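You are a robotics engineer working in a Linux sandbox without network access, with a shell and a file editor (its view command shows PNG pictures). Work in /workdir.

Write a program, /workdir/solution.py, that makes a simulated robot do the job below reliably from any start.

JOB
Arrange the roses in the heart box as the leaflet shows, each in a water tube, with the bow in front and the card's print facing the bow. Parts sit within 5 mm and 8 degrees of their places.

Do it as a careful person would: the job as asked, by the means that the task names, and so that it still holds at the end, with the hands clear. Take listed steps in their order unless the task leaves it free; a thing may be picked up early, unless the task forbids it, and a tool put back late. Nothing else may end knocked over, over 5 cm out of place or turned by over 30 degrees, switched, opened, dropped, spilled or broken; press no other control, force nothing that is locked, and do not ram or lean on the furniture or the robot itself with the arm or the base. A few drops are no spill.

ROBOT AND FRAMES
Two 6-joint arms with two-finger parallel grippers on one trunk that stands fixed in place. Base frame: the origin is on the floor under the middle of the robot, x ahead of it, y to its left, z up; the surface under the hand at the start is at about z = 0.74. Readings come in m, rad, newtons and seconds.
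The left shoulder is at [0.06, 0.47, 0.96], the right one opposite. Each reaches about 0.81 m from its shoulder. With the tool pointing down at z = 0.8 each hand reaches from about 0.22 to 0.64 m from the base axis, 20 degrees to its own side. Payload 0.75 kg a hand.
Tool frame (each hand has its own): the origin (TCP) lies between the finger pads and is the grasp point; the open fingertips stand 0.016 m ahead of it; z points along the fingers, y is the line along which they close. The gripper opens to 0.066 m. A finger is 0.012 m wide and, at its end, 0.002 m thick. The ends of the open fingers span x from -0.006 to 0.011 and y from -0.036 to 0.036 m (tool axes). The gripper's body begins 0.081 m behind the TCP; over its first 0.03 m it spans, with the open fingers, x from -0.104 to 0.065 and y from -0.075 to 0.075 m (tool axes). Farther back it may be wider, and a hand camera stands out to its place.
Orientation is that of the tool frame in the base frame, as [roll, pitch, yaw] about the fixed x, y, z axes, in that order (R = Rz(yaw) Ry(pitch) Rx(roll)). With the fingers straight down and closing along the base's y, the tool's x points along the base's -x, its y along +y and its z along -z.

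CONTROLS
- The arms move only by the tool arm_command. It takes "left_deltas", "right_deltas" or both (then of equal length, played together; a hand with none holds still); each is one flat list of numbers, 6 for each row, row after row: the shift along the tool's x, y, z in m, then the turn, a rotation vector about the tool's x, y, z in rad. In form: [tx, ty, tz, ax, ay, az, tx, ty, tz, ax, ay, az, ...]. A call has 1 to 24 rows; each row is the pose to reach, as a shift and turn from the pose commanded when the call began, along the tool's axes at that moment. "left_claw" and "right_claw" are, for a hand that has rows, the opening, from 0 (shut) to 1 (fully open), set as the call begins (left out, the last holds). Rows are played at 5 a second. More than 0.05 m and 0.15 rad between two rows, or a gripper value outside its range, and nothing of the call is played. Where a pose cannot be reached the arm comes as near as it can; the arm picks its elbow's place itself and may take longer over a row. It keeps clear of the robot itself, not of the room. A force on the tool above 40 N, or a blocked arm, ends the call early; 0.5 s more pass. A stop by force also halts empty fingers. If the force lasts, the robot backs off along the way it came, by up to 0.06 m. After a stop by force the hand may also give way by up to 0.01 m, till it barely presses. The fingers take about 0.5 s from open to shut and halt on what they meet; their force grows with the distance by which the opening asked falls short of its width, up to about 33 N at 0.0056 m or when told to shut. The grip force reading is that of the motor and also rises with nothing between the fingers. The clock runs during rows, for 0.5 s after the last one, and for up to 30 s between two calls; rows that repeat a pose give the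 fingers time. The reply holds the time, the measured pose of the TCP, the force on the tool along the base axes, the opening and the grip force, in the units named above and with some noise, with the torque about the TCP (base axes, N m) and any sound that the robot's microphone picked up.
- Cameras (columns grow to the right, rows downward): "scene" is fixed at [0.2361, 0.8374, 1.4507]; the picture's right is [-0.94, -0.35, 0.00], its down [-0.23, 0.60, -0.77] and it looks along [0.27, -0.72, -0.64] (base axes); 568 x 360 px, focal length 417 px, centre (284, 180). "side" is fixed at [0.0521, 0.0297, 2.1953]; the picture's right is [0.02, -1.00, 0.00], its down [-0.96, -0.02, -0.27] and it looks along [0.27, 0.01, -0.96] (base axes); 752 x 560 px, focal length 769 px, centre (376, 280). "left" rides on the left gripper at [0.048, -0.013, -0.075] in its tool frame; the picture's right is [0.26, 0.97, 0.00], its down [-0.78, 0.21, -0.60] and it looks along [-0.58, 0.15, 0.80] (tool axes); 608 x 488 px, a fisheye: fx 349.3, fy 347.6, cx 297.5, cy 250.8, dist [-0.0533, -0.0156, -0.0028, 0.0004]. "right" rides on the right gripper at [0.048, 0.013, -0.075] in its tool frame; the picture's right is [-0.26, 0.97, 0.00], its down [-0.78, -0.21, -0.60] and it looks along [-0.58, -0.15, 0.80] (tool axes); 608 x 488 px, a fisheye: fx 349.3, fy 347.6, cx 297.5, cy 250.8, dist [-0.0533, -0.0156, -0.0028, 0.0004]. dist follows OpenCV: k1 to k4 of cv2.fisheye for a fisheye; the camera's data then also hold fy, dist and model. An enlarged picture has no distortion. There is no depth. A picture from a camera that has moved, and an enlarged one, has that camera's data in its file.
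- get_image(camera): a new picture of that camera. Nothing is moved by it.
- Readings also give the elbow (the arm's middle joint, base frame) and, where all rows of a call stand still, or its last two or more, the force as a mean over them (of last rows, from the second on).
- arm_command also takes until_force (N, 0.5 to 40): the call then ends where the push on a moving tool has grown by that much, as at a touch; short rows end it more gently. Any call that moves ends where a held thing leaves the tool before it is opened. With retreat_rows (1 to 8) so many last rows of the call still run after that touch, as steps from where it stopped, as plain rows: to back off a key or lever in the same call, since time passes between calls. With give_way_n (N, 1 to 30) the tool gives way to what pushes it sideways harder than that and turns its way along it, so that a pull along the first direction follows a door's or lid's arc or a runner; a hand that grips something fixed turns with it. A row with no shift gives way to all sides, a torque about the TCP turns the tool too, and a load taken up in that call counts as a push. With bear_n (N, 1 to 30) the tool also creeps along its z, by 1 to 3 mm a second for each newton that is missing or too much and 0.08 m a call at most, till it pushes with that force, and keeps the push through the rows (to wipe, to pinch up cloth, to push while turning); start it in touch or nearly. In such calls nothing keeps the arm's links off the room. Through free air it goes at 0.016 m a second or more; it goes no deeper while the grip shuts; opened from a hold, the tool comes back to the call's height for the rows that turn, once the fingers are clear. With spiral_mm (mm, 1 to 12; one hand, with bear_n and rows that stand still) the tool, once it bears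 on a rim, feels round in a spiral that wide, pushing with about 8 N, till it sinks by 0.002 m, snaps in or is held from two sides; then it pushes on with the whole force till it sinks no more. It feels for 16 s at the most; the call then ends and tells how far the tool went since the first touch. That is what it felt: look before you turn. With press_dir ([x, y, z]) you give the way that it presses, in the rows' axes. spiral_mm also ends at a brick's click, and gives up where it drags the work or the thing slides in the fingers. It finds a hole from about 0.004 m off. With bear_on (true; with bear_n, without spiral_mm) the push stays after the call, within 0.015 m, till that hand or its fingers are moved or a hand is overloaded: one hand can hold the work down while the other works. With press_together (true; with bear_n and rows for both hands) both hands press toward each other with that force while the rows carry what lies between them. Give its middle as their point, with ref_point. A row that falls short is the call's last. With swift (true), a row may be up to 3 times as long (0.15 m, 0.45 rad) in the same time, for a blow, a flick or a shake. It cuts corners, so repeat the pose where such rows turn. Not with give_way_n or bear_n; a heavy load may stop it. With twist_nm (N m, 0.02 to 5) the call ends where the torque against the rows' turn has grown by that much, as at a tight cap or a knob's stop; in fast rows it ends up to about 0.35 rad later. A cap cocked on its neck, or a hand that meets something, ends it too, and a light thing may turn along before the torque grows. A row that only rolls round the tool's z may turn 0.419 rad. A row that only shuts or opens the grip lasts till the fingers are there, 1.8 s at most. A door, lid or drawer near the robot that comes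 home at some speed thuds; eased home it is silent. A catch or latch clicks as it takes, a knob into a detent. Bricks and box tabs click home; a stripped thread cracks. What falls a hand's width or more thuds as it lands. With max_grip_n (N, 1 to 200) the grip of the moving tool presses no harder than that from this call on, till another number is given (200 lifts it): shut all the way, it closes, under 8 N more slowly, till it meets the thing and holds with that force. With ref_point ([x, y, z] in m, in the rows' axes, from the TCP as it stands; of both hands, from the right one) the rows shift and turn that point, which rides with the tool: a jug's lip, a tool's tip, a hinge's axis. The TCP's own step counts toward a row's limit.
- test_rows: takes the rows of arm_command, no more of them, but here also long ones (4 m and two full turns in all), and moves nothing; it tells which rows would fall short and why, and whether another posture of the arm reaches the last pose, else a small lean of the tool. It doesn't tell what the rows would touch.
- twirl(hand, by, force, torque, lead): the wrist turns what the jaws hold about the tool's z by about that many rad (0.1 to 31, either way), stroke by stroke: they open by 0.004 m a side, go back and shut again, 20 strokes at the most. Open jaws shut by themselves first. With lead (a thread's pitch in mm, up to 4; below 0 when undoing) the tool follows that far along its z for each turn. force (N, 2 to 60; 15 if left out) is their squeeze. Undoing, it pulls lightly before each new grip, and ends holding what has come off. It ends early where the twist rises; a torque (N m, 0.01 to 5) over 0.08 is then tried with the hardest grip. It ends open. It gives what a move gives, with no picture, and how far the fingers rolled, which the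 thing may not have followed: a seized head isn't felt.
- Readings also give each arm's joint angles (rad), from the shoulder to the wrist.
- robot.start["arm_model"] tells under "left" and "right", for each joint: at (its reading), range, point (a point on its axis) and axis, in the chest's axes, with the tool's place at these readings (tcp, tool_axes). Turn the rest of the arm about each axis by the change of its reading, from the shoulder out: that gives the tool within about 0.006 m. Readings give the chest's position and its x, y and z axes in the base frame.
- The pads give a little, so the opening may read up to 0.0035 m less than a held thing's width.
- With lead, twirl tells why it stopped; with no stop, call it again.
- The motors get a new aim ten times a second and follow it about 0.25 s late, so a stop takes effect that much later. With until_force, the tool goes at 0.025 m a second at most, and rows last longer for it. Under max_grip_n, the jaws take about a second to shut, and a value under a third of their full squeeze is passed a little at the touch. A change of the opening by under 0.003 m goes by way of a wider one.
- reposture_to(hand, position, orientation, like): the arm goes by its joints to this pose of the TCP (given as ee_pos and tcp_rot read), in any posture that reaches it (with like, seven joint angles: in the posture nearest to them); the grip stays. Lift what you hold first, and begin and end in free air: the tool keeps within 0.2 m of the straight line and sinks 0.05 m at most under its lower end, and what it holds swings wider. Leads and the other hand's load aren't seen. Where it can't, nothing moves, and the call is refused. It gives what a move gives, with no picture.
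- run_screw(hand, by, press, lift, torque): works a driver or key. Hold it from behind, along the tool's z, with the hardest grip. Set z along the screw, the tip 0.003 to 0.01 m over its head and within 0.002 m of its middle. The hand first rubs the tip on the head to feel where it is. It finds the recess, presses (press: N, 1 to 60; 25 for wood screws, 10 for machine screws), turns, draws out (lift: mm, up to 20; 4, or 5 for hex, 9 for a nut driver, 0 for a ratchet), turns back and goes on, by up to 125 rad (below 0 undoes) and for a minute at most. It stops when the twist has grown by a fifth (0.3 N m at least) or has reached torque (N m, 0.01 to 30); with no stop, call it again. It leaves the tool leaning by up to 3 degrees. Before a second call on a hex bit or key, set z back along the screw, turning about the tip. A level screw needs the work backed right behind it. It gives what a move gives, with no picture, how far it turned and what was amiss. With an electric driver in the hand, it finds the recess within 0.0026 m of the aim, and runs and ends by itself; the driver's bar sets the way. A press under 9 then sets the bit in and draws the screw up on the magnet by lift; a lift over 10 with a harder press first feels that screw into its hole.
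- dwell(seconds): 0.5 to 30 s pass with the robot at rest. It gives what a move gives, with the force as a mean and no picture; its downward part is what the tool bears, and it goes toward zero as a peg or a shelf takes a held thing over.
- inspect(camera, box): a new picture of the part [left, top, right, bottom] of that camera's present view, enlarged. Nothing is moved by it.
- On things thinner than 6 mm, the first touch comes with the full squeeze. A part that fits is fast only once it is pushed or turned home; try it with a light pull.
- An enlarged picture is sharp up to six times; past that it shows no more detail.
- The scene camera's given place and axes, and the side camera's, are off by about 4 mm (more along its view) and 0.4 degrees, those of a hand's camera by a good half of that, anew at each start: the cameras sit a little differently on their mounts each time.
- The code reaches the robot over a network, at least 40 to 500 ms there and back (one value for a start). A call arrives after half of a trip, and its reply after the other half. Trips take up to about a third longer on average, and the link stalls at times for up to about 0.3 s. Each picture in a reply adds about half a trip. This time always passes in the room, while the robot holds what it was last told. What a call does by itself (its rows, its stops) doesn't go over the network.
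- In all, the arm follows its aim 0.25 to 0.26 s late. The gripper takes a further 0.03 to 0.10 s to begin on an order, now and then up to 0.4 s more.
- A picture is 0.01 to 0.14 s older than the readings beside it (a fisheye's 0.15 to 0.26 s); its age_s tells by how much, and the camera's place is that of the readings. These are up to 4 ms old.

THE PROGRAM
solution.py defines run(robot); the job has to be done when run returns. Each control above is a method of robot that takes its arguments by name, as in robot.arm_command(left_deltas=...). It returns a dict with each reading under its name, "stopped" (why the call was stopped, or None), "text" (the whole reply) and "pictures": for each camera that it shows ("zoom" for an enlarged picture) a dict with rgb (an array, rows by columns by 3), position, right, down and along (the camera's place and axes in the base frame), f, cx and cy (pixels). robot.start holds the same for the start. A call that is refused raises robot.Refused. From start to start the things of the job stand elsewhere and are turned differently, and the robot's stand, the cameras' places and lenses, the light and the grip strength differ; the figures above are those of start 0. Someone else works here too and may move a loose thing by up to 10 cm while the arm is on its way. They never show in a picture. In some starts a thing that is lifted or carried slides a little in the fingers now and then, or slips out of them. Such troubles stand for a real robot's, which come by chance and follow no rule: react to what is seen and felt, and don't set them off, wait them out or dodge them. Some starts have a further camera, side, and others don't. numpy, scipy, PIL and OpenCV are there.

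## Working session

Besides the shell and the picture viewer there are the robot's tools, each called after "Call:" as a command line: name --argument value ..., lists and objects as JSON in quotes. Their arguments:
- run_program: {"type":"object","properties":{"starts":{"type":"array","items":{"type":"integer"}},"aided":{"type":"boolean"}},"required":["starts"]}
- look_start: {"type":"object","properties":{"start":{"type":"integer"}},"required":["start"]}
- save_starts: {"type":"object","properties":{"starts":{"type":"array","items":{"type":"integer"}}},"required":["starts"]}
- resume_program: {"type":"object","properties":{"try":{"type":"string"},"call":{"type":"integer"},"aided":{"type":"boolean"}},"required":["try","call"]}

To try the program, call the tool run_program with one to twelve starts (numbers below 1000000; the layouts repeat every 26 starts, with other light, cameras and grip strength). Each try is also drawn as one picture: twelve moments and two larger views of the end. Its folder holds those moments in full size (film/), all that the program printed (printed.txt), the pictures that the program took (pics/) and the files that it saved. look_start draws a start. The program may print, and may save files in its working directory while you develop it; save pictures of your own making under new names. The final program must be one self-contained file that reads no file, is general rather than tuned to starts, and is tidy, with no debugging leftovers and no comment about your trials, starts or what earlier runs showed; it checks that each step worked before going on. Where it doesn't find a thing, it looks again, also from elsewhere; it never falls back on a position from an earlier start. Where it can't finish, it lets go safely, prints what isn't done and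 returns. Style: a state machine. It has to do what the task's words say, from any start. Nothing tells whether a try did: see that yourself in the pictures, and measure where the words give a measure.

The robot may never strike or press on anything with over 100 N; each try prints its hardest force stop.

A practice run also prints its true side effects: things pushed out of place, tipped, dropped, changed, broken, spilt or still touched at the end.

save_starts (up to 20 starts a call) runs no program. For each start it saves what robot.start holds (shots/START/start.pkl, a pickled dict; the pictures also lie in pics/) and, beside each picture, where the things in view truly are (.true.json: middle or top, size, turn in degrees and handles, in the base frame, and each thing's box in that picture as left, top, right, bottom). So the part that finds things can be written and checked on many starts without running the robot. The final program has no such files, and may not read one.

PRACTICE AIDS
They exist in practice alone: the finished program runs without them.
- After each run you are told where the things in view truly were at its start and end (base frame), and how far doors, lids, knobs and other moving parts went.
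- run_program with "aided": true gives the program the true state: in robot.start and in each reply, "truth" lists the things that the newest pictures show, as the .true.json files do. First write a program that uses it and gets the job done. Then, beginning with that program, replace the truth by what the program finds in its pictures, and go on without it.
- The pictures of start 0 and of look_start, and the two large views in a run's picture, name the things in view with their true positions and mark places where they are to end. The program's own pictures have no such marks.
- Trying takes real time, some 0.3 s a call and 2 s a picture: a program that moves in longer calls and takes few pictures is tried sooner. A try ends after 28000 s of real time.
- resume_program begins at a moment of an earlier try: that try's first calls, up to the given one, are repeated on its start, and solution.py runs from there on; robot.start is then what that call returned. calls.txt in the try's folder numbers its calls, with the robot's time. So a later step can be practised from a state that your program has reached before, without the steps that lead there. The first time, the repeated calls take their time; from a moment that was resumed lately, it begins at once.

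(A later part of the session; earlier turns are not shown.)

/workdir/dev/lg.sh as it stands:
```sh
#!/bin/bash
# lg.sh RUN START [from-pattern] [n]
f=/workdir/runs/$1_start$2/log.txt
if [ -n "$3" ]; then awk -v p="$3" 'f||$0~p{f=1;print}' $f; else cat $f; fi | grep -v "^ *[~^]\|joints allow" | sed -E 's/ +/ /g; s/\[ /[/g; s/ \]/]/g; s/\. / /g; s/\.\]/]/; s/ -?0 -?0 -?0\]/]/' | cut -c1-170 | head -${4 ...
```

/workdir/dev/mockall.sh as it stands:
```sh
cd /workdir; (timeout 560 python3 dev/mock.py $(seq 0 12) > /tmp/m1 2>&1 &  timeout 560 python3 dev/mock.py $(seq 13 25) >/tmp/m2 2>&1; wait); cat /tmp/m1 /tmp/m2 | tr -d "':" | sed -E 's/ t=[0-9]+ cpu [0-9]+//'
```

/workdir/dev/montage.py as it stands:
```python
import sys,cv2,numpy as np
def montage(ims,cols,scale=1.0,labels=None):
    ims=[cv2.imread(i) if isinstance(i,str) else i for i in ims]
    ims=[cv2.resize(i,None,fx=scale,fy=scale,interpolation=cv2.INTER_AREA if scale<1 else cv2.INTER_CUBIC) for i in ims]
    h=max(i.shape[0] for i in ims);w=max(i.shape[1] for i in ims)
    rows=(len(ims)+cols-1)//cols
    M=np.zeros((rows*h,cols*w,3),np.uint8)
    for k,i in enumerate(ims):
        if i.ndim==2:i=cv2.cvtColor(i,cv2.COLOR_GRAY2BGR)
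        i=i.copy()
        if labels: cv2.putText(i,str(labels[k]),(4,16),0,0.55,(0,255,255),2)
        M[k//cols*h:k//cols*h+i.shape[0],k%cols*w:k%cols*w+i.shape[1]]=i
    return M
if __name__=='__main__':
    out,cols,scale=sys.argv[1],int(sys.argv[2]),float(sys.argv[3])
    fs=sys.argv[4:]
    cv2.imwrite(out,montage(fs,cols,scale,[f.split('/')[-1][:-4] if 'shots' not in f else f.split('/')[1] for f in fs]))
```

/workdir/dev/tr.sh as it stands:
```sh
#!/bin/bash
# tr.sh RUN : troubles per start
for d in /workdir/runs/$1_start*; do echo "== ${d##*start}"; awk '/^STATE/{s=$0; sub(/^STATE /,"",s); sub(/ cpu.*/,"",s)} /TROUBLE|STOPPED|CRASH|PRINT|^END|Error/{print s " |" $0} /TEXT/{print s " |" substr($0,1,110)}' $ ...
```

Call:
run_program --starts '[108,109,110,111,113,117,118,119,121,122,124,125]' --aided true

```text
start 108: the program ran to its end; ended at 1110 s after 682 calls; force stops 0; side effects: none; picture: runs/018_start108/film.png
truly, at the start (base frame, m): heart box middle [0.545, 0.103, 0.783], turned -88.0 degrees; tube insert middle [0.547, 0.431, 0.765], turned -83.0 degrees; capped water tube middle [0.318, 0.19, 0.785], turned -90.0 degrees; short red rose middle [0.577, -0.182, 0.81], turned -83.0 degrees; capped water tube middle [0.318, 0.142, 0.785], turned -90.0 degrees; short pink rose middle [0.487, -0.114, 0.81], turned -36.0 degrees; capped water tube middle [0.319, 0.094, 0.785], turned -90.0 degrees; short pink rose middle [0.656, -0.174, 0.81], turned 11.0 degrees; capped water tube middle [0.319, 0.046, 0.785], turned -90.0 degrees; short white rose middle [0.507, -0.271, 0.81], turned 58.0 degrees; capped water tube middle [0.366, 0.191, 0.785], turned -90.0 degrees; short red rose middle [0.587, -0.262, 0.81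], turned 105.0 degrees; capped water tube middle [0.366, 0.143, 0.785], turned -90.0 degrees; short red rose middle [0.498, -0.191, 0.81], turned 152.0 degrees; capped water tube middle [0.367, 0.095, 0.785], turned -90.0 degrees; short red rose middle [0.666, -0.254, 0.81], turned -161.0 degrees
truly, at the end (base frame, m): heart box middle [0.51, 0.322, 0.783], turned -89.0 degrees; tube insert middle [0.51, 0.323, 0.769], turned -89.0 degrees; capped water tube middle [0.586, 0.284, 0.784], turned -45.0 degrees; short red rose middle [0.547, 0.246, 0.815], turned -166.0 degrees; capped water tube middle [0.585, 0.362, 0.784], turned -44.0 degrees; short pink rose middle [0.508, 0.284, 0.815], turned -108.0 degrees; capped water tube middle [0.547, 0.245, 0.784], turned -39.0 degrees; short pink rose middle [0.507, 0.362, 0.815], turned -69.0 degrees; capped water tube middle [0.546, 0.401, 0.784], turned -44.0 degrees; short white rose middle [0.546, 0.323, 0.815], turned -28.0 degrees; capped water tube middle [0.546, 0.323, 0.784], turned -47.0 degrees; short red rose middle [0.585, 0.363, 0.815], turned 57.0 degrees; capped water tube middle [0.508, 0.284, 0.784], turned -45.0 degrees; short red rose middle [0.585, 0.284, 0.815], turned 13.0 degrees; capped water tube middle [0.507, 0.361, 0.784], turned -47.0 degrees; short red rose middle [0.666, -0.254, 0.81], turned -161.0 degrees
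Stopped, since no red rose is to be seen. Not done: rose 8 (red), the bow, the card.

start 109: the program ran to its end; ended at 1056 s after 660 calls; force stops 0; side effects: none; picture: runs/018_start109/film.png
truly, at the start (base frame, m): heart box middle [0.551, 0.09, 0.783], turned -88.0 degrees; tube insert middle [0.594, 0.385, 0.765], turned -91.0 degrees; capped water tube middle [0.343, 0.156, 0.785], turned -88.0 degrees; short red rose middle [0.578, -0.181, 0.81], turned -81.0 degrees; capped water tube middle [0.344, 0.108, 0.785], turned -88.0 degrees; short pink rose middle [0.486, -0.116, 0.81], turned -34.0 degrees; capped water tube middle [0.345, 0.06, 0.785], turned -88.0 degrees; short pink rose middle [0.657, -0.169, 0.81], turned 13.0 degrees; capped water tube middle [0.347, 0.012, 0.785], turned -88.0 degrees; short white rose middle [0.513, -0.272, 0.81], turned 60.0 degrees; capped water tube middle [0.391, 0.157, 0.785], turned -88.0 degrees; short red rose middle [0.592, -0.26, 0.81], turned 107.0 degrees; capped water tube middle [0.392, 0.109, 0.785], turned -88.0 degrees; short red rose middle [0.5, -0.193, 0.81], turned 154.0 degrees; capped water tube middle [0.393, 0.061, 0.785], turned -88.0 degrees; short red rose middle [0.67, -0.248, 0.81], turned -159.0 degrees
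truly, at the end (base frame, m): heart box middle [0.534, 0.387, 0.783], turned -90.0 degrees; tube insert middle [0.536, 0.386, 0.769], turned -90.0 degrees; capped water tube middle [0.613, 0.348, 0.784], turned -44.0 degrees; short red rose middle [0.573, 0.309, 0.815], turned -153.0 degrees; capped water tube middle [0.612, 0.425, 0.784], turned -45.0 degrees; short pink rose middle [0.534, 0.347, 0.815], turned -122.0 degrees; capped water tube middle [0.574, 0.308, 0.784], turned -34.0 degrees; short pink rose middle [0.533, 0.425, 0.815], turned -68.0 degrees; capped water tube middle [0.573, 0.464, 0.784], turned -43.0 degrees; short white rose middle [0.573, 0.386, 0.815], turned -33.0 degrees; capped water tube middle [0.573, 0.386, 0.784], turned -45.0 degrees; short red rose middle [0.612, 0.425, 0.815], turned 70.0 degrees; capped water tube middle [0.535, 0.347, 0.784], turned -42.0 degrees; short red rose middle [0.612, 0.348, 0.815], turned 9.0 degrees; capped water tube middle [0.534, 0.425, 0.784], turned -43.0 degrees; short red rose middle [0.496, 0.386, 0.815], turned 125.0 degrees

start 110: the program ran to its end; ended at 1000 s after 554 calls; force stops 0; side effects: none; picture: runs/018_start110/film.png
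truly, at the start (base frame, m): heart box middle [0.52, 0.158, 0.783], turned -87.0 degrees; tube insert middle [0.514, 0.433, 0.765], turned 168.0 degrees; capped water tube middle [0.272, 0.209, 0.785], turned -89.0 degrees; short red rose middle [0.514, -0.134, 0.81], turned -78.0 degrees; capped water tube middle [0.273, 0.161, 0.785], turned -89.0 degrees; short pink rose middle [0.418, -0.074, 0.81], turned -30.0 degrees; capped water tube middle [0.274, 0.113, 0.785], turned -89.0 degrees; short pink rose middle [0.592, -0.117, 0.81], turned 16.0 degrees; capped water tube middle [0.275, 0.065, 0.785], turned -89.0 degrees; short white rose middle [0.454, -0.229, 0.81], turned 63.0 degrees; capped water tube middle [0.32, 0.21, 0.785], turned -89.0 degrees; short red rose middle [0.532, -0.212, 0.81], turned 110.0 degrees; capped water tube middle [0.321, 0.162, 0.785], turned -89.0 degrees; short red rose middle [0.437, -0.151, 0.81], turned 158.0 degrees; capped water tube middle [0.322, 0.114, 0.785], turned -89.0 degrees; short red rose middle [0.61, -0.196, 0.81], turned -156.0 degrees
truly, at the end (base frame, m): heart box middle [0.492, 0.239, 0.783], turned -91.0 degrees; tube insert middle [0.492, 0.24, 0.769], turned -91.0 degrees; capped water tube middle [0.567, 0.2, 0.784], turned -46.0 degrees; short red rose middle [0.527, 0.163, 0.815], turned -87.0 degrees; capped water tube middle [0.568, 0.278, 0.784], turned -39.0 degrees; short pink rose middle [0.489, 0.201, 0.815], turned -43.0 degrees; capped water tube middle [0.527, 0.162, 0.784], turned -46.0 degrees; short pink rose middle [0.49, 0.278, 0.815], turned 13.0 degrees; capped water tube middle [0.53, 0.317, 0.784], turned -51.0 degrees; short white rose middle [0.529, 0.24, 0.815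], turned 71.0 degrees; capped water tube middle [0.529, 0.239, 0.784], turned -47.0 degrees; short red rose middle [0.567, 0.278, 0.815], turned 159.0 degrees; capped water tube middle [0.489, 0.201, 0.784], turned -49.0 degrees; short red rose middle [0.566, 0.2, 0.815], turned 110.0 degrees; capped water tube middle [0.49, 0.279, 0.784], turned -38.0 degrees; short red rose middle [0.61, -0.196, 0.81], turned -156.0 degrees
Stopped, since no red rose is to be seen. Not done: rose 8 (red), the bow, the card.

start 111: the program ran to its end; ended at 589 s after 362 calls; force stops 0; side effects: heart rose on the floor; picture: runs/018_start111/film.png
truly, at the start (base frame, m): heart box middle [0.573, 0.052, 0.783], turned -94.0 degrees; tube insert middle [0.567, 0.359, 0.765], turned 96.0 degrees; capped water tube middle [0.318, 0.097, 0.785], turned -86.0 degrees; short red rose middle [0.559, -0.247, 0.81], turned -114.0 degrees; capped water tube middle [0.321, 0.049, 0.785], turned -86.0 degrees; short pink rose middle [0.517, -0.142, 0.81], turned -67.0 degrees; capped water tube middle [0.324, 0.001, 0.785], turned -86.0 degrees; short pink rose middle [0.631, -0.28, 0.81], turned -20.0 degrees; capped water tube middle [0.327, -0.047, 0.785], turned -86.0 degrees; short white rose middle [0.454, -0.288, 0.81], turned 27.0 degrees; capped water tube middle [0.366, 0.1, 0.785], turned -86.0 degrees; short red rose middle [0.528, -0.32, 0.81], turned 74.0 degrees; capped water tube middle [0.369, 0.052, 0.785], turned -86.0 degrees; short red rose middle [0.487, -0.215, 0.81], turned 121.0 degrees; capped water tube middle [0.372, 0.004, 0.785], turned -86.0 degrees; short red rose middle [0.6, -0.354, 0.81], turned 168.0 degrees
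truly, at the end (base frame, m): heart box middle [0.527, 0.389, 0.783], turned -90.0 degrees; tube insert middle [0.527, 0.389, 0.769], turned -90.0 degrees; capped water tube middle [0.603, 0.35, 0.784], turned -44.0 degrees; short red rose middle [0.559, -0.247, 0.81], turned -114.0 degrees; capped water tube middle [0.603, 0.428, 0.784], turned -30.0 degrees; short pink rose middle [0.142, 0.349, 0.014], turned 66.0 degrees; capped water tube middle [0.563, 0.311, 0.784], turned -34.0 degrees; short pink rose middle [0.631, -0.28, 0.81], turned -20.0 degrees; capped water tube middle [0.565, 0.467, 0.784], turned -9.0 degrees; short white rose middle [0.564, 0.389, 0.815], turned -41.0 degrees; capped water tube middle [0.564, 0.389, 0.784], turned -46.0 degrees; short red rose middle [0.528, -0.32, 0.81], turned 74.0 degrees; capped water tube middle [0.525, 0.35, 0.784], turned -40.0 degrees; short red rose middle [0.487, -0.215, 0.81], turned 121.0 degrees; capped water tube middle [0.525, 0.428, 0.784], turned -47.0 degrees; short red rose middle [0.6, -0.354, 0.81], turned 168.0 degrees
Stopped, since the rose does not stand where it was put. Not done: rose 2 (pink), rose 3 (pink), rose 4 (red), rose 5 (red), rose 6 (red), rose 7 (red), rose 8 (red), the bow, the card.

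start 113: the program ran to its end; ended at 867 s after 553 calls; force stops 0; side effects: none; picture: runs/018_start113/film.png
truly, at the start (base frame, m): heart box middle [0.443, 0.026, 0.783], turned -85.0 degrees; tube insert middle [0.469, 0.308, 0.765], turned -77.0 degrees; capped water tube middle [0.223, 0.1, 0.785], turned -91.0 degrees; short red rose middle [0.48, -0.245, 0.81], turned -95.0 degrees; capped water tube middle [0.222, 0.052, 0.785], turned -91.0 degrees; short pink rose middle [0.406, -0.16, 0.81], turned -47.0 degrees; capped water tube middle [0.222, 0.004, 0.785], turned -91.0 degrees; short pink rose middle [0.559, -0.252, 0.81], turned -1.0 degrees; capped water tube middle [0.221, -0.044, 0.785], turned -91.0 degrees; short white rose middle [0.394, -0.318, 0.81], turned 46.0 degrees; capped water tube middle [0.271, 0.099, 0.785], turned -91.0 degrees; short red rose middle [0.474, -0.325, 0.81], turned 94.0 degrees; capped water tube middle [0.27, 0.051, 0.785], turned -91.0 degrees; short red rose middle [0.401, -0.238, 0.81], turned 141.0 degrees; capped water tube middle [0.27, 0.003, 0.785], turned -91.0 degrees; short red rose middle [0.553, -0.332, 0.81], turned -173.0 degrees
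truly, at the end (base frame, m): heart box middle [0.427, 0.169, 0.783], turned -89.0 degrees; tube insert middle [0.427, 0.169, 0.769], turned -89.0 degrees; capped water tube middle [0.503, 0.131, 0.784], turned -36.0 degrees; short red rose middle [0.464, 0.091, 0.815], turned -101.0 degrees; capped water tube middle [0.502, 0.209, 0.784], turned -32.0 degrees; short pink rose middle [0.425, 0.13, 0.815], turned -50.0 degrees; capped water tube middle [0.465, 0.091, 0.784], turned 0.0 degrees; short pink rose middle [0.424, 0.207, 0.815], turned 5.0 degrees; capped water tube middle [0.463, 0.247, 0.784], turned 1.0 degrees; short white rose middle [0.463, 0.169, 0.815], turned 59.0 degrees; capped water tube middle [0.463, 0.169, 0.784], turned -44.0 degrees; short red rose middle [0.501, 0.209, 0.815], turned 140.0 degrees; capped water tube middle [0.425, 0.13, 0.784], turned -37.0 degrees; short red rose middle [0.503, 0.13, 0.815], turned 95.0 degrees; capped water tube middle [0.424, 0.208, 0.784], turned -46.0 degrees; short red rose middle [0.55, -0.334, 0.81], turned -173.0 degrees
Stopped, since no red rose is to be seen. Not done: rose 8 (red), the bow, the card.

start 117: the program ran to its end; ended at 185 s after 181 calls; force stops 0; side effects: none; picture: runs/018_start117/film.png
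truly, at the start (base frame, m): heart box middle [0.544, 0.002, 0.783], turned -98.0 degrees; tube insert middle [0.595, 0.303, 0.765], turned -82.0 degrees; capped water tube middle [0.312, 0.101, 0.785], turned -84.0 degrees; short red rose middle [0.543, -0.263, 0.81], turned -93.0 degrees; capped water tube middle [0.317, 0.053, 0.785], turned -84.0 degrees; short pink rose middle [0.467, -0.18, 0.81], turned -46.0 degrees; capped water tube middle [0.323, 0.005, 0.785], turned -84.0 degrees; short pink rose middle [0.622, -0.269, 0.81], turned 1.0 degrees; capped water tube middle [0.328, -0.043, 0.785], turned -84.0 degrees; short white rose middle [0.459, -0.338, 0.81], turned 48.0 degrees; capped water tube middle [0.36, 0.106, 0.785], turned -84.0 degrees; short red rose middle [0.539, -0.343, 0.81], turned 95.0 degrees; capped water tube middle [0.365, 0.058, 0.785], turned -84.0 degrees; short red rose middle [0.464, -0.258, 0.81], turned 142.0 degrees; capped water tube middle [0.37, 0.01, 0.785], turned -84.0 degrees; short red rose middle [0.618, -0.349, 0.81], turned -171.0 degrees
truly, at the end (base frame, m): heart box middle [0.544, 0.002, 0.783], turned -98.0 degrees; tube insert middle [0.595, 0.303, 0.765], turned -82.0 degrees; capped water tube middle [0.312, 0.101, 0.785], turned -84.0 degrees; short red rose middle [0.543, -0.263, 0.81], turned -93.0 degrees; capped water tube middle [0.317, 0.053, 0.785], turned -84.0 degrees; short pink rose middle [0.467, -0.18, 0.81], turned -46.0 degrees; capped water tube middle [0.323, 0.005, 0.785], turned -84.0 degrees; short pink rose middle [0.622, -0.269, 0.81], turned 1.0 degrees; capped water tube middle [0.328, -0.043, 0.785], turned -84.0 degrees; short white rose middle [0.459, -0.338,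 0.81], turned 48.0 degrees; capped water tube middle [0.36, 0.106, 0.785], turned -84.0 degrees; short red rose middle [0.539, -0.343, 0.81], turned 95.0 degrees; capped water tube middle [0.365, 0.058, 0.785], turned -84.0 degrees; short red rose middle [0.464, -0.258, 0.81], turned 142.0 degrees; capped water tube middle [0.37, 0.01, 0.785], turned -84.0 degrees; short red rose middle [0.618, -0.349, 0.81], turned -171.0 degrees
Stopped, since the box is not to be seen. Not done: the insert, tube 1, tube 2, tube 3, tube 4, tube 5, tube 6, tube 7, tube 8, the card holder, rose 1 (white), rose 2 (pink), rose 3 (pink), rose 4 (red), rose 5 (red), rose 6 (red), rose 7 (red), rose 8 (red), the bow, the card.

start 118: the program ran to its end; ended at 1180 s after 648 calls; force stops 0; side effects: none; picture: runs/018_start118/film.png
truly, at the start (base frame, m): heart box middle [0.511, 0.01, 0.783], turned -88.0 degrees; tube insert middle [0.523, 0.301, 0.765], turned -95.0 degrees; capped water tube middle [0.294, 0.104, 0.785], turned -93.0 degrees; short red rose middle [0.49, -0.27, 0.81], turned -75.0 degrees; capped water tube middle [0.291, 0.056, 0.785], turned -93.0 degrees; short pink rose middle [0.392, -0.215, 0.81], turned -28.0 degrees; capped water tube middle [0.288, 0.008, 0.785], turned -93.0 degrees; short pink rose middle [0.567, -0.25, 0.81], turned 19.0 degrees; capped water tube middle [0.286, -0.04, 0.785], turned -93.0 degrees; short white rose middle [0.435, -0.368, 0.81], turned 66.0 degrees; capped water tube middle [0.342, 0.101, 0.785], turned -93.0 degrees; short red rose middle [0.512, -0.347, 0.81], turned 113.0 degrees; capped water tube middle [0.339, 0.053, 0.785], turned -93.0 degrees; short red rose middle [0.414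, -0.291, 0.81], turned 160.0 degrees; capped water tube middle [0.336, 0.005, 0.785], turned -93.0 degrees; short red rose middle [0.589, -0.327, 0.81], turned -153.0 degrees
truly, at the end (base frame, m): heart box middle [0.511, 0.309, 0.783], turned -90.0 degrees; tube insert middle [0.512, 0.309, 0.769], turned -90.0 degrees; capped water tube middle [0.587, 0.27, 0.784], turned -41.0 degrees; short red rose middle [0.548, 0.232, 0.815], turned -159.0 degrees; capped water tube middle [0.587, 0.348, 0.784], turned -44.0 degrees; short pink rose middle [0.509, 0.27, 0.815], turned -124.0 degrees; capped water tube middle [0.548, 0.231, 0.784], turned -46.0 degrees; short pink rose middle [0.51, 0.348, 0.815], turned -57.0 degrees; capped water tube middle [0.549, 0.386, 0.784], turned -44.0 degrees; short white rose middle [0.548, 0.309, 0.815], turned -11.0 degrees; capped water tube middle [0.549, 0.309, 0.784], turned -48.0 degrees; short red rose middle [0.587, 0.348, 0.815], turned 81.0 degrees; capped water tube middle [0.51, 0.27, 0.784], turned -41.0 degrees; short red rose middle [0.587, 0.269, 0.815], turned 23.0 degrees; capped water tube middle [0.51, 0.348, 0.784], turned -39.0 degrees; short red rose middle [0.471, 0.31, 0.815], turned 133.0 degrees
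Stopped, since the card does not go in. Not done: the card.

start 119: the program ran to its end; ended at 936 s after 614 calls; force stops 0; side effects: none; picture: runs/018_start119/film.png
truly, at the start (base frame, m): heart box middle [0.494, 0.03, 0.783], turned -90.0 degrees; tube insert middle [0.431, 0.287, 0.765], turned -89.0 degrees; capped water tube middle [0.298, 0.101, 0.785], turned -99.0 degrees; short red rose middle [0.508, -0.238, 0.81], turned -83.0 degrees; capped water tube middle [0.29, 0.054, 0.785], turned -99.0 degrees; short pink rose middle [0.418, -0.17, 0.81], turned -36.0 degrees; capped water tube middle [0.283, 0.006, 0.785], turned -99.0 degrees; short pink rose middle [0.586, -0.228, 0.81], turned 11.0 degrees; capped water tube middle [0.275, -0.041, 0.785], turned -99.0 degrees; short white rose middle [0.44, -0.327, 0.81], turned 58.0 degrees; capped water tube middle [0.345, 0.093, 0.785], turned -99.0 degrees; short red rose middle [0.519, -0.317, 0.81], turned 105.0 degrees; capped water tube middle [0.338, 0.046, 0.785], turned -99.0 degrees; short red rose middle [0.429, -0.248, 0.81], turned 152.0 degrees; capped water tube middle [0.33, -0.001, 0.785], turned -99.0 degrees; short red rose middle [0.598, -0.308, 0.81], turned -161.0 degrees
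truly, at the end (base frame, m): heart box middle [0.465, 0.23, 0.783], turned -90.0 degrees; tube insert middle [0.466, 0.231, 0.769], turned -90.0 degrees; capped water tube middle [0.542, 0.192, 0.784], turned -45.0 degrees; short red rose middle [0.502, 0.153, 0.815], turned -159.0 degrees; capped water tube middle [0.542, 0.27, 0.784], turned -45.0 degrees; short pink rose middle [0.463, 0.193, 0.815], turned -128.0 degrees; capped water tube middle [0.502, 0.153, 0.784], turned -45.0 degrees; short pink rose middle [0.465, 0.27, 0.815], turned -70.0 degrees; capped water tube middle [0.503, 0.309, 0.784], turned -40.0 degrees; short white rose middle [0.502, 0.231, 0.815], turned -12.0 degrees; capped water tube middle [0.503, 0.231, 0.784], turned -45.0 degrees; short red rose middle [0.541, 0.27, 0.815], turned 82.0 degrees; capped water tube middle [0.464, 0.192, 0.784], turned -47.0 degrees; short red rose middle [0.541, 0.192, 0.815], turned 32.0 degrees; capped water tube middle [0.464, 0.27, 0.784], turned -45.0 degrees; short red rose middle [0.264, 0.035, 0.797], turned 4.0 degrees
Stopped, since the left arm stopped: out of reach. Not done: rose 8 (red), the bow, the card.

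start 121: the program ran to its end; ended at 1224 s after 878 calls; force stops 0; side effects: none; picture: runs/018_start121/film.png
truly, at the start (base frame, m): heart box middle [0.602, 0.136, 0.783], turned -95.0 degrees; tube insert middle [0.494, 0.484, 0.765], turned 167.0 degrees; capped water tube middle [0.388, 0.141, 0.785], turned -90.0 degrees; short red rose middle [0.608, -0.199, 0.81], turned -80.0 degrees; capped water tube middle [0.389, 0.093, 0.785], turned -90.0 degrees; short pink rose middle [0.515, -0.136, 0.81], turned -33.0 degrees; capped water tube middle [0.389, 0.045, 0.785], turned -90.0 degrees; short pink rose middle [0.686, -0.186, 0.81], turned 14.0 degrees; capped water tube middle [0.389, -0.003, 0.785], turned -90.0 degrees; short white rose middle [0.545, -0.292, 0.81], turned 61.0 degrees; capped water tube middle [0.436, 0.141, 0.785], turned -90.0 degrees; short red rose middle [0.623, -0.278, 0.81], turned 108.0 degrees; capped water tube middle [0.437, 0.093, 0.785], turned -90.0 degrees; short red rose middle [0.53, -0.213, 0.81], turned 155.0 degrees; capped water tube middle [0.437, 0.045, 0.785], turned -90.0 degrees; short red rose middle [0.702, -0.265, 0.81], turned -158.0 degrees
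truly, at the end (base frame, m): heart box middle [0.527, 0.41, 0.783], turned -90.0 degrees; tube insert middle [0.526, 0.41, 0.769], turned -90.0 degrees; capped water tube middle [0.601, 0.371, 0.784], turned -45.0 degrees; short red rose middle [0.562, 0.333, 0.815], turned 46.0 degrees; capped water tube middle [0.601, 0.449, 0.784], turned -44.0 degrees; short pink rose middle [0.523, 0.371, 0.815], turned 59.0 degrees; capped water tube middle [0.562, 0.333, 0.784], turned -45.0 degrees; short pink rose middle [0.524, 0.449, 0.815], turned -77.0 degrees; capped water tube middle [0.563, 0.488, 0.784], turned -42.0 degrees; short white rose middle [0.562, 0.41, 0.815], turned -32.0 degrees; capped water tube middle [0.563, 0.41, 0.784], turned -46.0 degrees; short red rose middle [0.602, 0.449, 0.815], turned -79.0 degrees; capped water tube middle [0.524, 0.371, 0.784], turned -40.0 degrees; short red rose middle [0.601, 0.37, 0.815], turned -121.0 degrees; capped water tube middle [0.524, 0.449, 0.784], turned -45.0 degrees; short red rose middle [0.485, 0.41, 0.815], turned 115.0 degrees

start 122: the program ran to its end; ended at 1020 s after 586 calls; force stops 0; side effects: none; picture: runs/018_start122/film.png
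truly, at the start (base frame, m): heart box middle [0.494, 0.144, 0.783], turned -94.0 degrees; tube insert middle [0.466, 0.409, 0.765], turned -91.0 degrees; capped water tube middle [0.28, 0.194, 0.785], turned -87.0 degrees; short red rose middle [0.5, -0.14, 0.81], turned -85.0 degrees; capped water tube middle [0.283, 0.146, 0.785], turned -87.0 degrees; short pink rose middle [0.413, -0.069, 0.81], turned -38.0 degrees; capped water tube middle [0.285, 0.098, 0.785], turned -87.0 degrees; short pink rose middle [0.579, -0.134, 0.81], turned 9.0 degrees; capped water tube middle [0.288, 0.05, 0.785], turned -87.0 degrees; short white rose middle [0.428, -0.227, 0.81], turned 56.0 degrees; capped water tube middle [0.328, 0.197, 0.785], turned -87.0 degrees; short red rose middle [0.508, -0.22, 0.81], turned 103.0 degrees; capped water tube middle [0.331, 0.149, 0.785], turned -87.0 degrees; short red rose middle [0.421, -0.147, 0.81], turned 150.0 degrees; capped water tube middle [0.333, 0.101, 0.785], turned -87.0 degrees; short red rose middle [0.587, -0.214, 0.81], turned -163.0 degrees
truly, at the end (base frame, m): heart box middle [0.495, 0.259, 0.783], turned -91.0 degrees; tube insert middle [0.496, 0.259, 0.769], turned -91.0 degrees; capped water tube middle [0.571, 0.218, 0.784], turned -46.0 degrees; short red rose middle [0.531, 0.181, 0.815], turned -74.0 degrees; capped water tube middle [0.572, 0.296, 0.784], turned -46.0 degrees; short pink rose middle [0.493, 0.22, 0.815], turned -41.0 degrees; capped water tube middle [0.531, 0.18, 0.784], turned -40.0 degrees; short pink rose middle [0.495, 0.299, 0.815], turned 16.0 degrees; capped water tube middle [0.535, 0.336, 0.784], turned -34.0 degrees; short white rose middle [0.533, 0.258, 0.815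], turned 62.0 degrees; capped water tube middle [0.533, 0.258, 0.784], turned -42.0 degrees; short red rose middle [0.572, 0.296, 0.815], turned 152.0 degrees; capped water tube middle [0.493, 0.22, 0.784], turned -47.0 degrees; short red rose middle [0.571, 0.218, 0.815], turned 105.0 degrees; capped water tube middle [0.495, 0.298, 0.784], turned -39.0 degrees; short red rose middle [0.587, -0.214, 0.81], turned -163.0 degrees
Stopped, since no red rose is to be seen. Not done: rose 8 (red), the bow, the card.

start 124: the program ran to its end; ended at 1251 s after 689 calls; force stops 0; side effects: none; picture: runs/018_start124/film.png
truly, at the start (base frame, m): heart box middle [0.5, 0.019, 0.783], turned -89.0 degrees; tube insert middle [0.523, 0.303, 0.765], turned 173.0 degrees; capped water tube middle [0.287, 0.044, 0.785], turned -87.0 degrees; short red rose middle [0.519, -0.294, 0.81], turned -78.0 degrees; capped water tube middle [0.289, -0.004, 0.785], turned -87.0 degrees; short pink rose middle [0.423, -0.233, 0.81], turned -31.0 degrees; capped water tube middle [0.291, -0.052, 0.785], turned -87.0 degrees; short pink rose middle [0.596, -0.278, 0.81], turned 16.0 degrees; capped water tube middle [0.294, -0.1, 0.785], turned -87.0 degrees; short white rose middle [0.457, -0.388, 0.81], turned 63.0 degrees; capped water tube middle [0.335, 0.046, 0.785], turned -87.0 degrees; short red rose middle [0.536, -0.372, 0.81], turned 110.0 degrees; capped water tube middle [0.337, -0.002, 0.785], turned -87.0 degrees; short red rose middle [0.441, -0.31, 0.81], turned 157.0 degrees; capped water tube middle [0.339, -0.05, 0.785], turned -87.0 degrees; short red rose middle [0.614, -0.357, 0.81], turned -156.0 degrees
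truly, at the end (base frame, m): heart box middle [0.47, 0.22, 0.783], turned -91.0 degrees; tube insert middle [0.469, 0.22, 0.769], turned -91.0 degrees; capped water tube middle [0.544, 0.179, 0.784], turned -44.0 degrees; short red rose middle [0.505, 0.142, 0.815], turned -124.0 degrees; capped water tube middle [0.545, 0.257, 0.784], turned -32.0 degrees; short pink rose middle [0.465, 0.181, 0.815], turned -80.0 degrees; capped water tube middle [0.504, 0.142, 0.784], turned -46.0 degrees; short pink rose middle [0.466, 0.259, 0.815], turned -12.0 degrees; capped water tube middle [0.507, 0.297, 0.784], turned -46.0 degrees; short white rose middle [0.505, 0.219, 0.815], turned 32.0 degrees; capped water tube middle [0.506, 0.219, 0.784], turned -46.0 degrees; short red rose middle [0.545, 0.258, 0.815], turned 120.0 degrees; capped water tube middle [0.466, 0.181, 0.784], turned -46.0 degrees; short red rose middle [0.543, 0.179, 0.815], turned 90.0 degrees; capped water tube middle [0.467, 0.259, 0.784], turned -46.0 degrees; short red rose middle [0.428, 0.221, 0.815], turned 168.0 degrees
Stopped, since the bow is not where it should be. Not done: the bow, the card.

start 125: the program ran to its end; ended at 877 s after 539 calls; force stops 0; side effects: heart rose on the floor; picture: runs/018_start125/film.png
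truly, at the start (base frame, m): heart box middle [0.505, 0.062, 0.783], turned -88.0 degrees; tube insert middle [0.508, 0.382, 0.765], turned 3.0 degrees; capped water tube middle [0.293, 0.152, 0.785], turned -90.0 degrees; short red rose middle [0.513, -0.226, 0.81], turned -73.0 degrees; capped water tube middle [0.293, 0.104, 0.785], turned -90.0 degrees; short pink rose middle [0.413, -0.174, 0.81], turned -26.0 degrees; capped water tube middle [0.292, 0.056, 0.785], turned -90.0 degrees; short pink rose middle [0.589, -0.204, 0.81], turned 21.0 degrees; capped water tube middle [0.292, 0.008, 0.785], turned -90.0 degrees; short white rose middle [0.46, -0.326, 0.81], turned 68.0 degrees; capped water tube middle [0.341, 0.152, 0.785], turned -90.0 degrees; short red rose middle [0.537, -0.303, 0.81], turned 115.0 degrees; capped water tube middle [0.341, 0.104, 0.785], turned -90.0 degrees; short red rose middle [0.437, -0.249, 0.81], turned 162.0 degrees; capped water tube middle [0.34, 0.056, 0.785], turned -90.0 degrees; short red rose middle [0.613, -0.281, 0.81], turned -151.0 degrees
truly, at the end (base frame, m): heart box middle [0.487, 0.264, 0.783], turned -90.0 degrees; tube insert middle [0.487, 0.265, 0.769], turned -89.0 degrees; short red rose middle [0.525, 0.188, 0.815], turned -159.0 degrees; capped water tube middle [0.562, 0.305, 0.784], turned -37.0 degrees; short pink rose middle [0.486, 0.226, 0.815], turned -98.0 degrees; capped water tube middle [0.525, 0.188, 0.784], turned -38.0 degrees; short pink rose middle [0.484, 0.304, 0.815], turned -19.0 degrees; capped water tube middle [0.523, 0.343, 0.784], turned -32.0 degrees; short white rose middle [0.524, 0.266, 0.815], turned 19.0 degrees; capped water tube middle [0.524, 0.265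, 0.784], turned -43.0 degrees; short red rose middle [0.562, 0.305, 0.815], turned 122.0 degrees; capped water tube middle [0.486, 0.226, 0.784], turned -44.0 degrees; short red rose middle [0.564, 0.227, 0.815], turned 34.0 degrees; capped water tube middle [0.485, 0.304, 0.784], turned -44.0 degrees; short red rose middle [0.613, -0.281, 0.81], turned -151.0 degrees; capped water tube middle [0.447, 0.264, 0.784], turned -35.0 degrees
Stopped, since the rose sits wrong in the fingers. Not done: rose 7 (red), rose 8 (red), the bow, the card.
```

```bash
cd /workdir; dev/tr.sh 018 40 | grep -v PRINT | sed -E 's/ t=[0-9]+//' | awk -F'|' '{k=$2; if(k!=p||k=="")print; p=k}' | cut -c1-150
```

```text
== 108
take_tube tube 5 call 149 | TROUBLE the fingers missed the tube
take_rose rose 8 (red) call 595 | TROUBLE no red rose is to be seen
give_up rose 8 (red) call 676 |END t=1110
== 109
review call 651 |END t=1056
== 110
take_rose rose 8 (red) call 483 | TROUBLE no red rose is to be seen
give_up rose 8 (red) call 548 |END t=1000
== 111
pass_rose rose 2 (pink) call 287 | TEXT 470.4 heard: thud, thud
take_over_rose rose 2 (pink) call 296 | TEXT 474.4 heard: thud, thud
take_over_rose rose 2 (pink) call 296 | TROUBLE the rose does not stand where it was put
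give_up rose 2 (pink) call 357 |END t=589
== 113
take_rose rose 8 (red) call 482 | TROUBLE no red rose is to be seen
give_up rose 8 (red) call 547 |END t=867
== 117
survey the insert call 0 | TROUBLE the box is not to be seen
give_up the insert call 176 |END t=185
== 118
set_part the card call 567 | TROUBLE the card does not go in
give_up the card call 640 |END t=1180
== 119
take_over_rose rose 8 (red) call 532 | TEXT 835.7 left hand out of reach, approached as far as the arm can: row 5 (row 5: the arm would meet the ro
take_over_rose rose 8 (red) call 532 | TROUBLE the left arm stopped: out of reach
take_over_rose rose 8 (red) call 549 | TEXT 856.2 left hand out of reach, approached as far as the arm can: row 4 (row 4: the arm would meet the ro
take_over_rose rose 8 (red) call 549 | TROUBLE the left arm stopped: out of reach
take_over_rose rose 8 (red) call 564 | TEXT 876.4 left hand out of reach, approached as far as the arm can: row 4 (row 4: the arm would meet the ro
take_over_rose rose 8 (red) call 564 | TROUBLE the left arm stopped: out of reach
take_over_rose rose 8 (red) call 579 | TEXT 896.7 left hand out of reach, approached as far as the arm can: row 5 (row 5: the arm would meet the ro
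take_over_rose rose 8 (red) call 579 | TROUBLE the left arm stopped: out of reach
take_over_rose rose 8 (red) call 594 | TEXT 917.2 left hand out of reach, approached as far as the arm can: row 4 (row 4: the arm would meet the ro
take_over_rose rose 8 (red) call 594 | TROUBLE the left arm stopped: out of reach
give_up rose 8 (red) call 609 |END t=936
== 121
pass_rose rose 1 (white) call 229 | TROUBLE the rose does not go in
review call 869 |END t=1224
== 122
take_rose rose 8 (red) call 515 | TROUBLE no red rose is to be seen
give_up rose 8 (red) call 580 |END t=1020
== 124
take_over_rose rose 4 (red) call 374 | TEXT 655.5 left hand out of reach, approached as far as the arm can: row 3 (row 3: the arm would meet the ro
take_over_rose rose 4 (red) call 374 | TROUBLE the left arm stopped: out of reach
take_over_rose rose 4 (red) call 392 | TEXT 689.6 left hand out of reach, approached as far as the arm can: row 1 (row 1: the arm would meet the ro
take_over_rose rose 4 (red) call 392 | TROUBLE the left arm stopped: out of reach
check_part the bow call 610 | TROUBLE the bow is not in its place
take_bow the bow call 623 | TROUBLE the bow is not where it should be
give_up the bow call 683 |END t=1251
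== 125
set_part rose 7 (red) call 485 | TROUBLE the rose sits wrong in the fingers
give_up rose 7 (red) call 531 | TEXT 869.2 heard: thud, thud
give_up rose 7 (red) call 531 |END t=877
```

View /workdir/runs/018_start109/film.png

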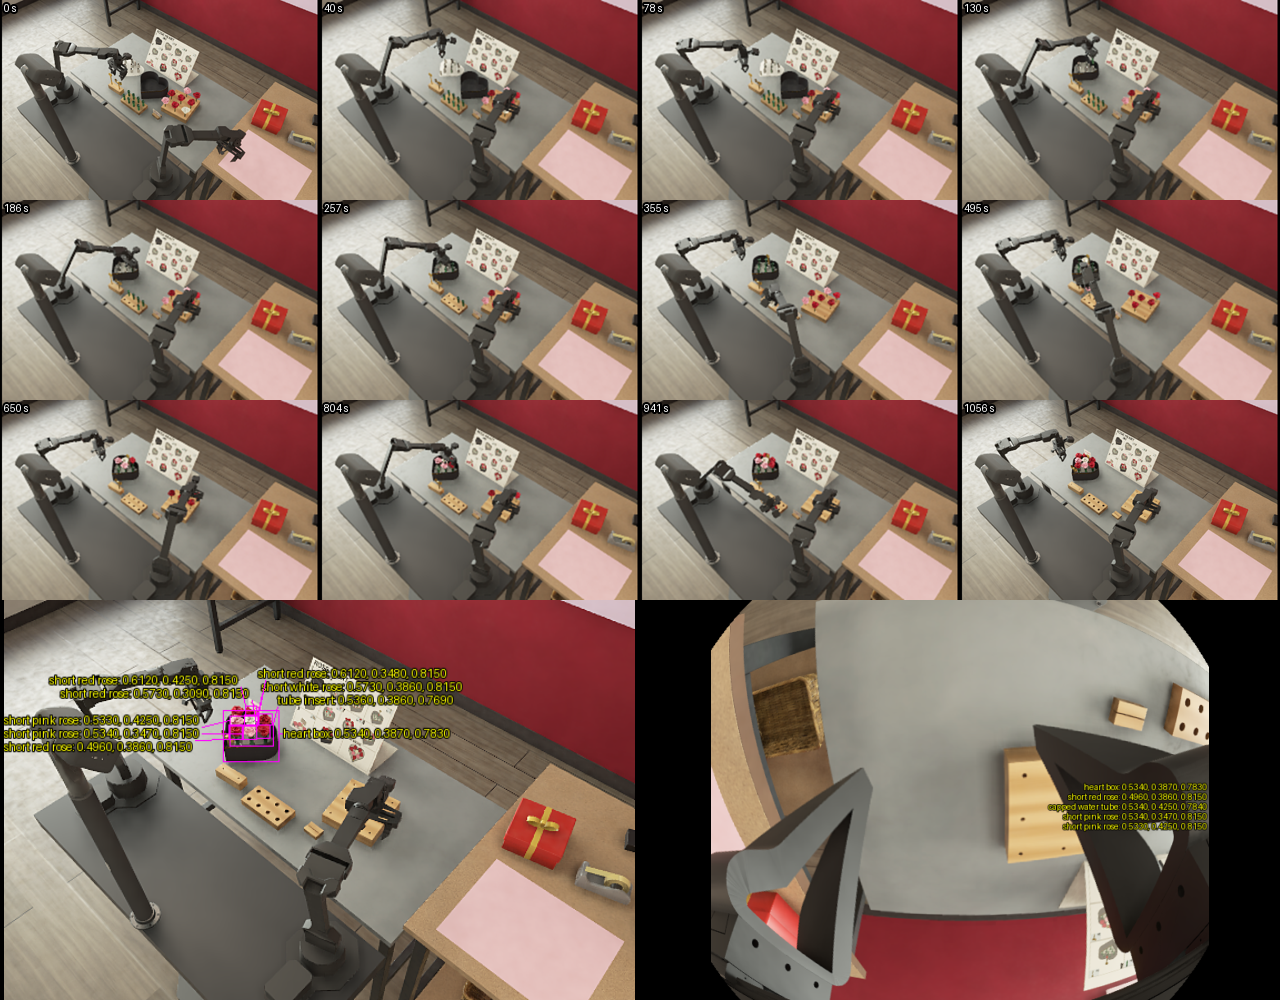

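```bash
cd /workdir; for s in 109 121; do dev/lg.sh 018 $s "STATE take_bow" 60 | grep -v TRUTH; done; dev/lg.sh 018 118 "STATE find_card" 32
```

```text
STATE take_bow the bow t=966 call 597 cpu 112
 fit#225 recognise pick block sup 0.81 n 83 [-0.3 0.8 1.8 0 0 0.5]
 fit#226 recognise pick block sup 0.81 n 83 [-0.3 0.8 1.9 0 0 0.9]
 fit#227 examine sup 0.69 n 182 [-0.8 3.4 0 -0.3 -0.1 0]
 settle [0.1 -1.1 0.2 -0.1 0.1 0.1]
 grip 12.9
 move left take_bow [-0.2 0.1 -0.6 0.1 0.1 0.1] gap 12.9
STATE set_part the bow t=980 call 604 cpu 113
 fit#228 fit_held sup 0.66 n 113 [-0 0 -0 -1.3 4.7 0.1]
 fit#229 find_mouth sup 0.85 n 65 [0.4 1.5 0]
 settle [-0 -0.5 -0.9 -0.1 -0 -0.1]
 move left enter [-1 0.1 0.4 -0.2 -0 -0.2] gap 12.9
 fit#230 fit_held sup 0.73 n 41 [0 0.1 0 1.8 -6.2 0.1]
 NOT IN
 fit#231 fit_held sup 0.73 n 77 [0 0 0 0.7 -4.9 0]
 fit#232 find_mouth sup 0.84 n 75 [0.2 0.2 0]
 settle [0.1 0.3 0.3 0.2 -0.2 -0.2]
 move left enter [0.6 1.6 0.7 0 0.3 0.5] gap 12.9
 fit#233 fit_held sup 0.70 n 46 [0 0 -0 0.8 -0.4 0]
 move left seat [0.3 0.8 0.9 0 0.1 0.4] gap 12.9
STATE check_part the bow t=998 call 619 cpu 115
 fit#234 misfit sup 0.80 n 166 [-0.5 0 1 0 0.3 0.4]
STATE find_card the card t=1003 call 622 cpu 115
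 fit#235 recognise card block sup 1.00 n 92 [-2.4 3.9 -2.6 0.6 0.8 -2.1]
 move right view_of [-0.9 -2.1 -4.3 -0.3 0.3 0.2] gap 65.9
 fit#236 recognise card block sup 0.99 n 108 [-1.6 1.9 -2.2 0.2 -0.7 2.3]
 fit#237 recognise card block sup 0.99 n 108 [1.5 2.1 -2.4 0.1 -0.6 -2.6]
 fit#238 recognise card block sup 0.99 n 108 [1.5 -0.8 -2.3 0.1 -0.7 -0.5]
 fit#239 examine sup 0.77 n 103 [-0.8 -0.9 0 0.9 1.8 1.9]
STATE take_card the card t=1013 call 630 cpu 116
 fit#240 examine sup 1.00 n 102 [-3.2 0.7 0 1 0.5 -0.8]
 settle [0.3 -0.4 -1 0.1 -0.1 -0.1]
 grip 0.0
 move left take_card [2.2 0.2 -1.4 0.1 0.3 0.4] gap 0.0
STATE set_part the card t=1027 call 636 cpu 117
 move left enter [-3.4 2.7 -2.2 -0.3 0.1 0.2] gap 0.0
 fit#241 fit_held sup 1.00 n 134 [2.2 0.1 1.7 -0.3 -3.3 0.5]
 fit#242 find_mouth sup 0.48 n 110 [-7.3 -1 0]
 fit#243 fit_held sup 1.00 n 135 [0.2 -0.1 -0 0.2 1.4 -0.2]
 fit#244 find_mouth sup 0.59 n 110 [-4.2 -0.9 0]
 move left enter [-1.7 -0.2 -4.9 -0.1 0.8 -0.1] gap 0.0
 move left g [0.6 0.7 4.4 0.1 -0.2 -0.1] gap 0.0
 settle [0.4 -0.2 1.3 -0.1 -0.1 -0]
 move left enter [1 -0.6 0.4 -0.2 -0.1 -0] gap 0.0
 fit#245 fit_held sup 1.00 n 25 [0 -0 0 -0.2 -0.5 0.1]
 move left seat [2.1 -0.5 4.2 -0.3 -0.3 0.2] gap 0.0
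STATE check_part the card t=1043 call 648 cpu 118
 fit#246 misfit sup 0.87 n 105 [1.4 0 5.1 0 0.2 0.8]
STATE review t=1047 call 651 cpu 118
 fit#247 recognise box sup 0.57 n 94 [0.6 -7 -0.9 0 0 -0.5]
 fit#248 recognise box sup 0.59 n 107 [6.2 2.6 -3.9 0 0 0.1]
 fit#249 recognise box sup 0.59 n 108 [0.2 -6.4 -3.9 0 0 -0.3]
 fit#250 recognise box sup 0.49 n 89 [2.2 1.3 -0.6 0 0 -0.3]
 fit#251 recognise box sup 0.61 n 103 [-0.1 0.6 -4.1 0 0 -0.3]
END t=1056
STATE take_bow the bow t=1150 call 825 cpu 118
 fit#344 recognise pick block sup 0.95 n 84 [-0.8 1.2 2.8 0 0 0.5]
 fit#345 recognise pick block sup 0.95 n 84 [-1.1 -1.8 2.8 0 0 -0.3]
 fit#346 examine sup 0.62 n 184 [-0.9 3 0 -0.1 -0 0.1]
 settle [-0.6 -0.7 -0.6 -0.1 0 -0.3]
 grip 12.9
 move left take_bow [0.2 0 -0.1 0.3 0.3 0.1] gap 12.9
STATE set_part the bow t=1162 call 832 cpu 119
 fit#347 fit_held sup 0.74 n 77 [0 0.1 0 1.5 0.8 -0]
 fit#348 find_mouth sup 0.71 n 75 [-0.7 0.5 0]
 settle [-0 1 -0 0.1 -0.2 0.2]
 move left enter [0.3 0.7 -0.3 -0 0.2 -0.1] gap 12.9
 fit#349 fit_held sup 0.51 n 48 [0 0 0 0.4 -1.1 0]
 move left seat [0 0.9 -0.6 0 -0 -0.1] gap 12.9
STATE check_part the bow t=1173 call 840 cpu 120
 fit#350 misfit sup 0.73 n 165 [-2.6 0 1.6 0 -0.4 1]
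STATE find_card the card t=1178 call 843 cpu 120
 fit#351 recognise card block sup 0.94 n 113 [2.6 1.3 -0.9 0.1 -0.7 3.3]
 fit#352 recognise card block sup 0.62 n 109 [1.7 13.7 -19.1 2.9 9.7 -1.2]
 move right view_of [-1.9 -2.1 -5.3 -0.4 0.6 0] gap 66.0
 fit#353 recognise card block sup 0.53 n 70 [9.8 1.9 3.9 0.5 -0.9 0.6]
 fit#354 recognise card block sup 0.47 n 108 [-1.4 4.5 -12 0.6 -2.1 7.7]
 fit#355 recognise card block sup 0.96 n 114 [-0.6 2.2 -3.6 -1.1 -0.2 -0.8]
 fit#356 recognise card block sup 0.51 n 108 [3.8 9.1 -26.4 -0.5 5.9 -4.3]
 fit#357 recognise card block sup 0.96 n 114 [-0.7 2.2 -3.6 -1.1 -0.3 0.8]
 fit#358 examine sup 0.72 n 103 [4.5 1.3 0 0 -0.1 -0.3]
STATE take_card the card t=1186 call 851 cpu 121
 fit#359 examine sup 0.79 n 102 [-6.1 -1.2 0 1.8 0.5 0.9]
 settle [0 -0.1 -1.4 0 -0.1 -0]
 grip 0.0
 move left take_card [0.3 -0.2 0.6 -0.2 0.3 0.2] gap 0.0
STATE set_part the card t=1199 call 857 cpu 122
 move left enter [-0.1 3.4 -4.4 -0.3 0.3 0.4] gap 0.0
 fit#360 fit_held sup 0.89 n 147 [-2 -0.1 -1.7 1.7 4.2 0.1]
 fit#361 find_mouth sup 0.58 n 110 [-1.4 0.7 0]
 settle [-0.1 -0.9 -1.1 -0.1 0.2 -0]
 move left enter [-0.2 -0.4 1.9 -0 -0.2 -0] gap 0.0
 fit#362 fit_held sup 1.00 n 27 [0.3 -0.1 0.1 -1.8 -3.9 0.7]
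 move left seat [1.1 0.8 4.7 -0.3 -0.5 0.3] gap 0.0
STATE check_part the card t=1212 call 866 cpu 122
 fit#363 misfit sup 0.67 n 105 [4.1 0 4.7 0 -3.8 -4.5]
STATE review t=1216 call 869 cpu 123
 fit#364 recognise box sup 0.57 n 93 [5.2 1.2 -0.7 0 0 -4.1]
 fit#365 recognise box sup 0.56 n 96 [-0.4 -5.3 -0.2 0 0 -1.4]
 fit#366 recognise box sup 0.65 n 108 [6.4 -0.1 -2.2 0 0 0.2]
 fit#367 recognise box sup 0.63 n 110 [1.9 -3.5 -2.1 0 0 -0.8]
 fit#368 recognise box sup 0.68 n 105 [-1.6 -2.3 -0.4 0 0 -4.1]
 fit#369 recognise box sup 0.58 n 106 [-0.3 -0.4 -3.7 0 0 -0.5]
END t=1224
STATE find_card the card t=1019 call 553 cpu 93
 fit#228 recognise card block sup 0.56 n 133 [-0.4 1.8 3 2.3 -1.4 13.2]
 fit#229 recognise card block sup 0.86 n 155 [15.6 -2.1 55.8 1.1 -0.4 -1.3]
 fit#230 recognise card block sup 0.70 n 73 [3 8.5 -13 5.9 3.4 2.9]
 fit#231 recognise card block sup 0.65 n 158 [0.9 0.4 6.3 5.5 -3.7 15.6]
 fit#232 recognise card block sup 0.74 n 156 [11 -6.4 36.8 3.3 -1 -2.3]
 fit#233 recognise card block sup 0.63 n 155 [5.6 -2.2 36.8 3.5 1.1 -0.4]
 fit#234 examine sup 0.99 n 103 [-11.7 5.9 0 1 0.1 0.5]
STATE take_card the card t=1032 call 561 cpu 94
 fit#235 examine sup 1.00 n 102 [-0.7 -1.2 0 1.4 0.4 0]
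 settle [-0.8 -0.5 0.4 -0.2 0.2 0.2]
 grip 0.0
 move left take_card [1.7 -2.4 5.9 -0.8 -0.3 0.3] gap 0.0
STATE set_part the card t=1049 call 567 cpu 94
 fit#236 fit_held sup 1.00 n 141 [0.9 0.1 0.8 0.4 -0.8 -0]
 fit#237 find_mouth sup 0.53 n 110 [3.7 -0.7 0]
 fit#238 fit_held sup 1.00 n 140 [0.3 0.1 0.4 0.2 -1 -0]
 fit#239 find_mouth sup 0.51 n 110 [-3.5 0.8 0]
 fit#240 fit_held sup 1.00 n 141 [0.1 0.1 0.2 0.3 -0.6 -0]
 fit#241 find_mouth sup 0.55 n 110 [3 -0.5 0]
 fit#242 fit_held sup 1.00 n 140 [0.5 0.2 0.6 0.4 -1.6 -0.1]
 fit#243 find_mouth sup 0.52 n 110 [3 -0.4 0]
 TROUBLE the card does not go in
STATE recover the card t=1062 call 575 cpu 96
 fit#244 recognise box sup 0.89 n 79 [3.1 0.1 -4.7]
 fit#245 recognise box sup 0.89 n 78 [0.1 -2.8 -4.6 0 0 -0.4]
STATE set_part the card t=1070 call 581 cpu 97
 fit#246 fit_held sup 1.00 n 140 [0.3 0.3 0.6 0.4 -1.4 -0.2]
 fit#247 find_mouth sup 0.52 n 110 [3.3 -0.5 0]
 fit#248 fit_held sup 0.99 n 140 [1.1 -0.1 0.3 0.7 0.4 -0.6]
 fit#249 find_mouth sup 0.46 n 110 [3.8 -0.6 0]
 fit#250 fit_held sup 1.00 n 140 [0.1 0.1 0.2 -0.1 -1.1 0.5]
```

```bash
cd /workdir; python3 dev/fits.py 018_109:240,242,244,246 018_118:237,239 018_121:361,363 -w -s 390 -c 4
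```

```text
(no output)
```

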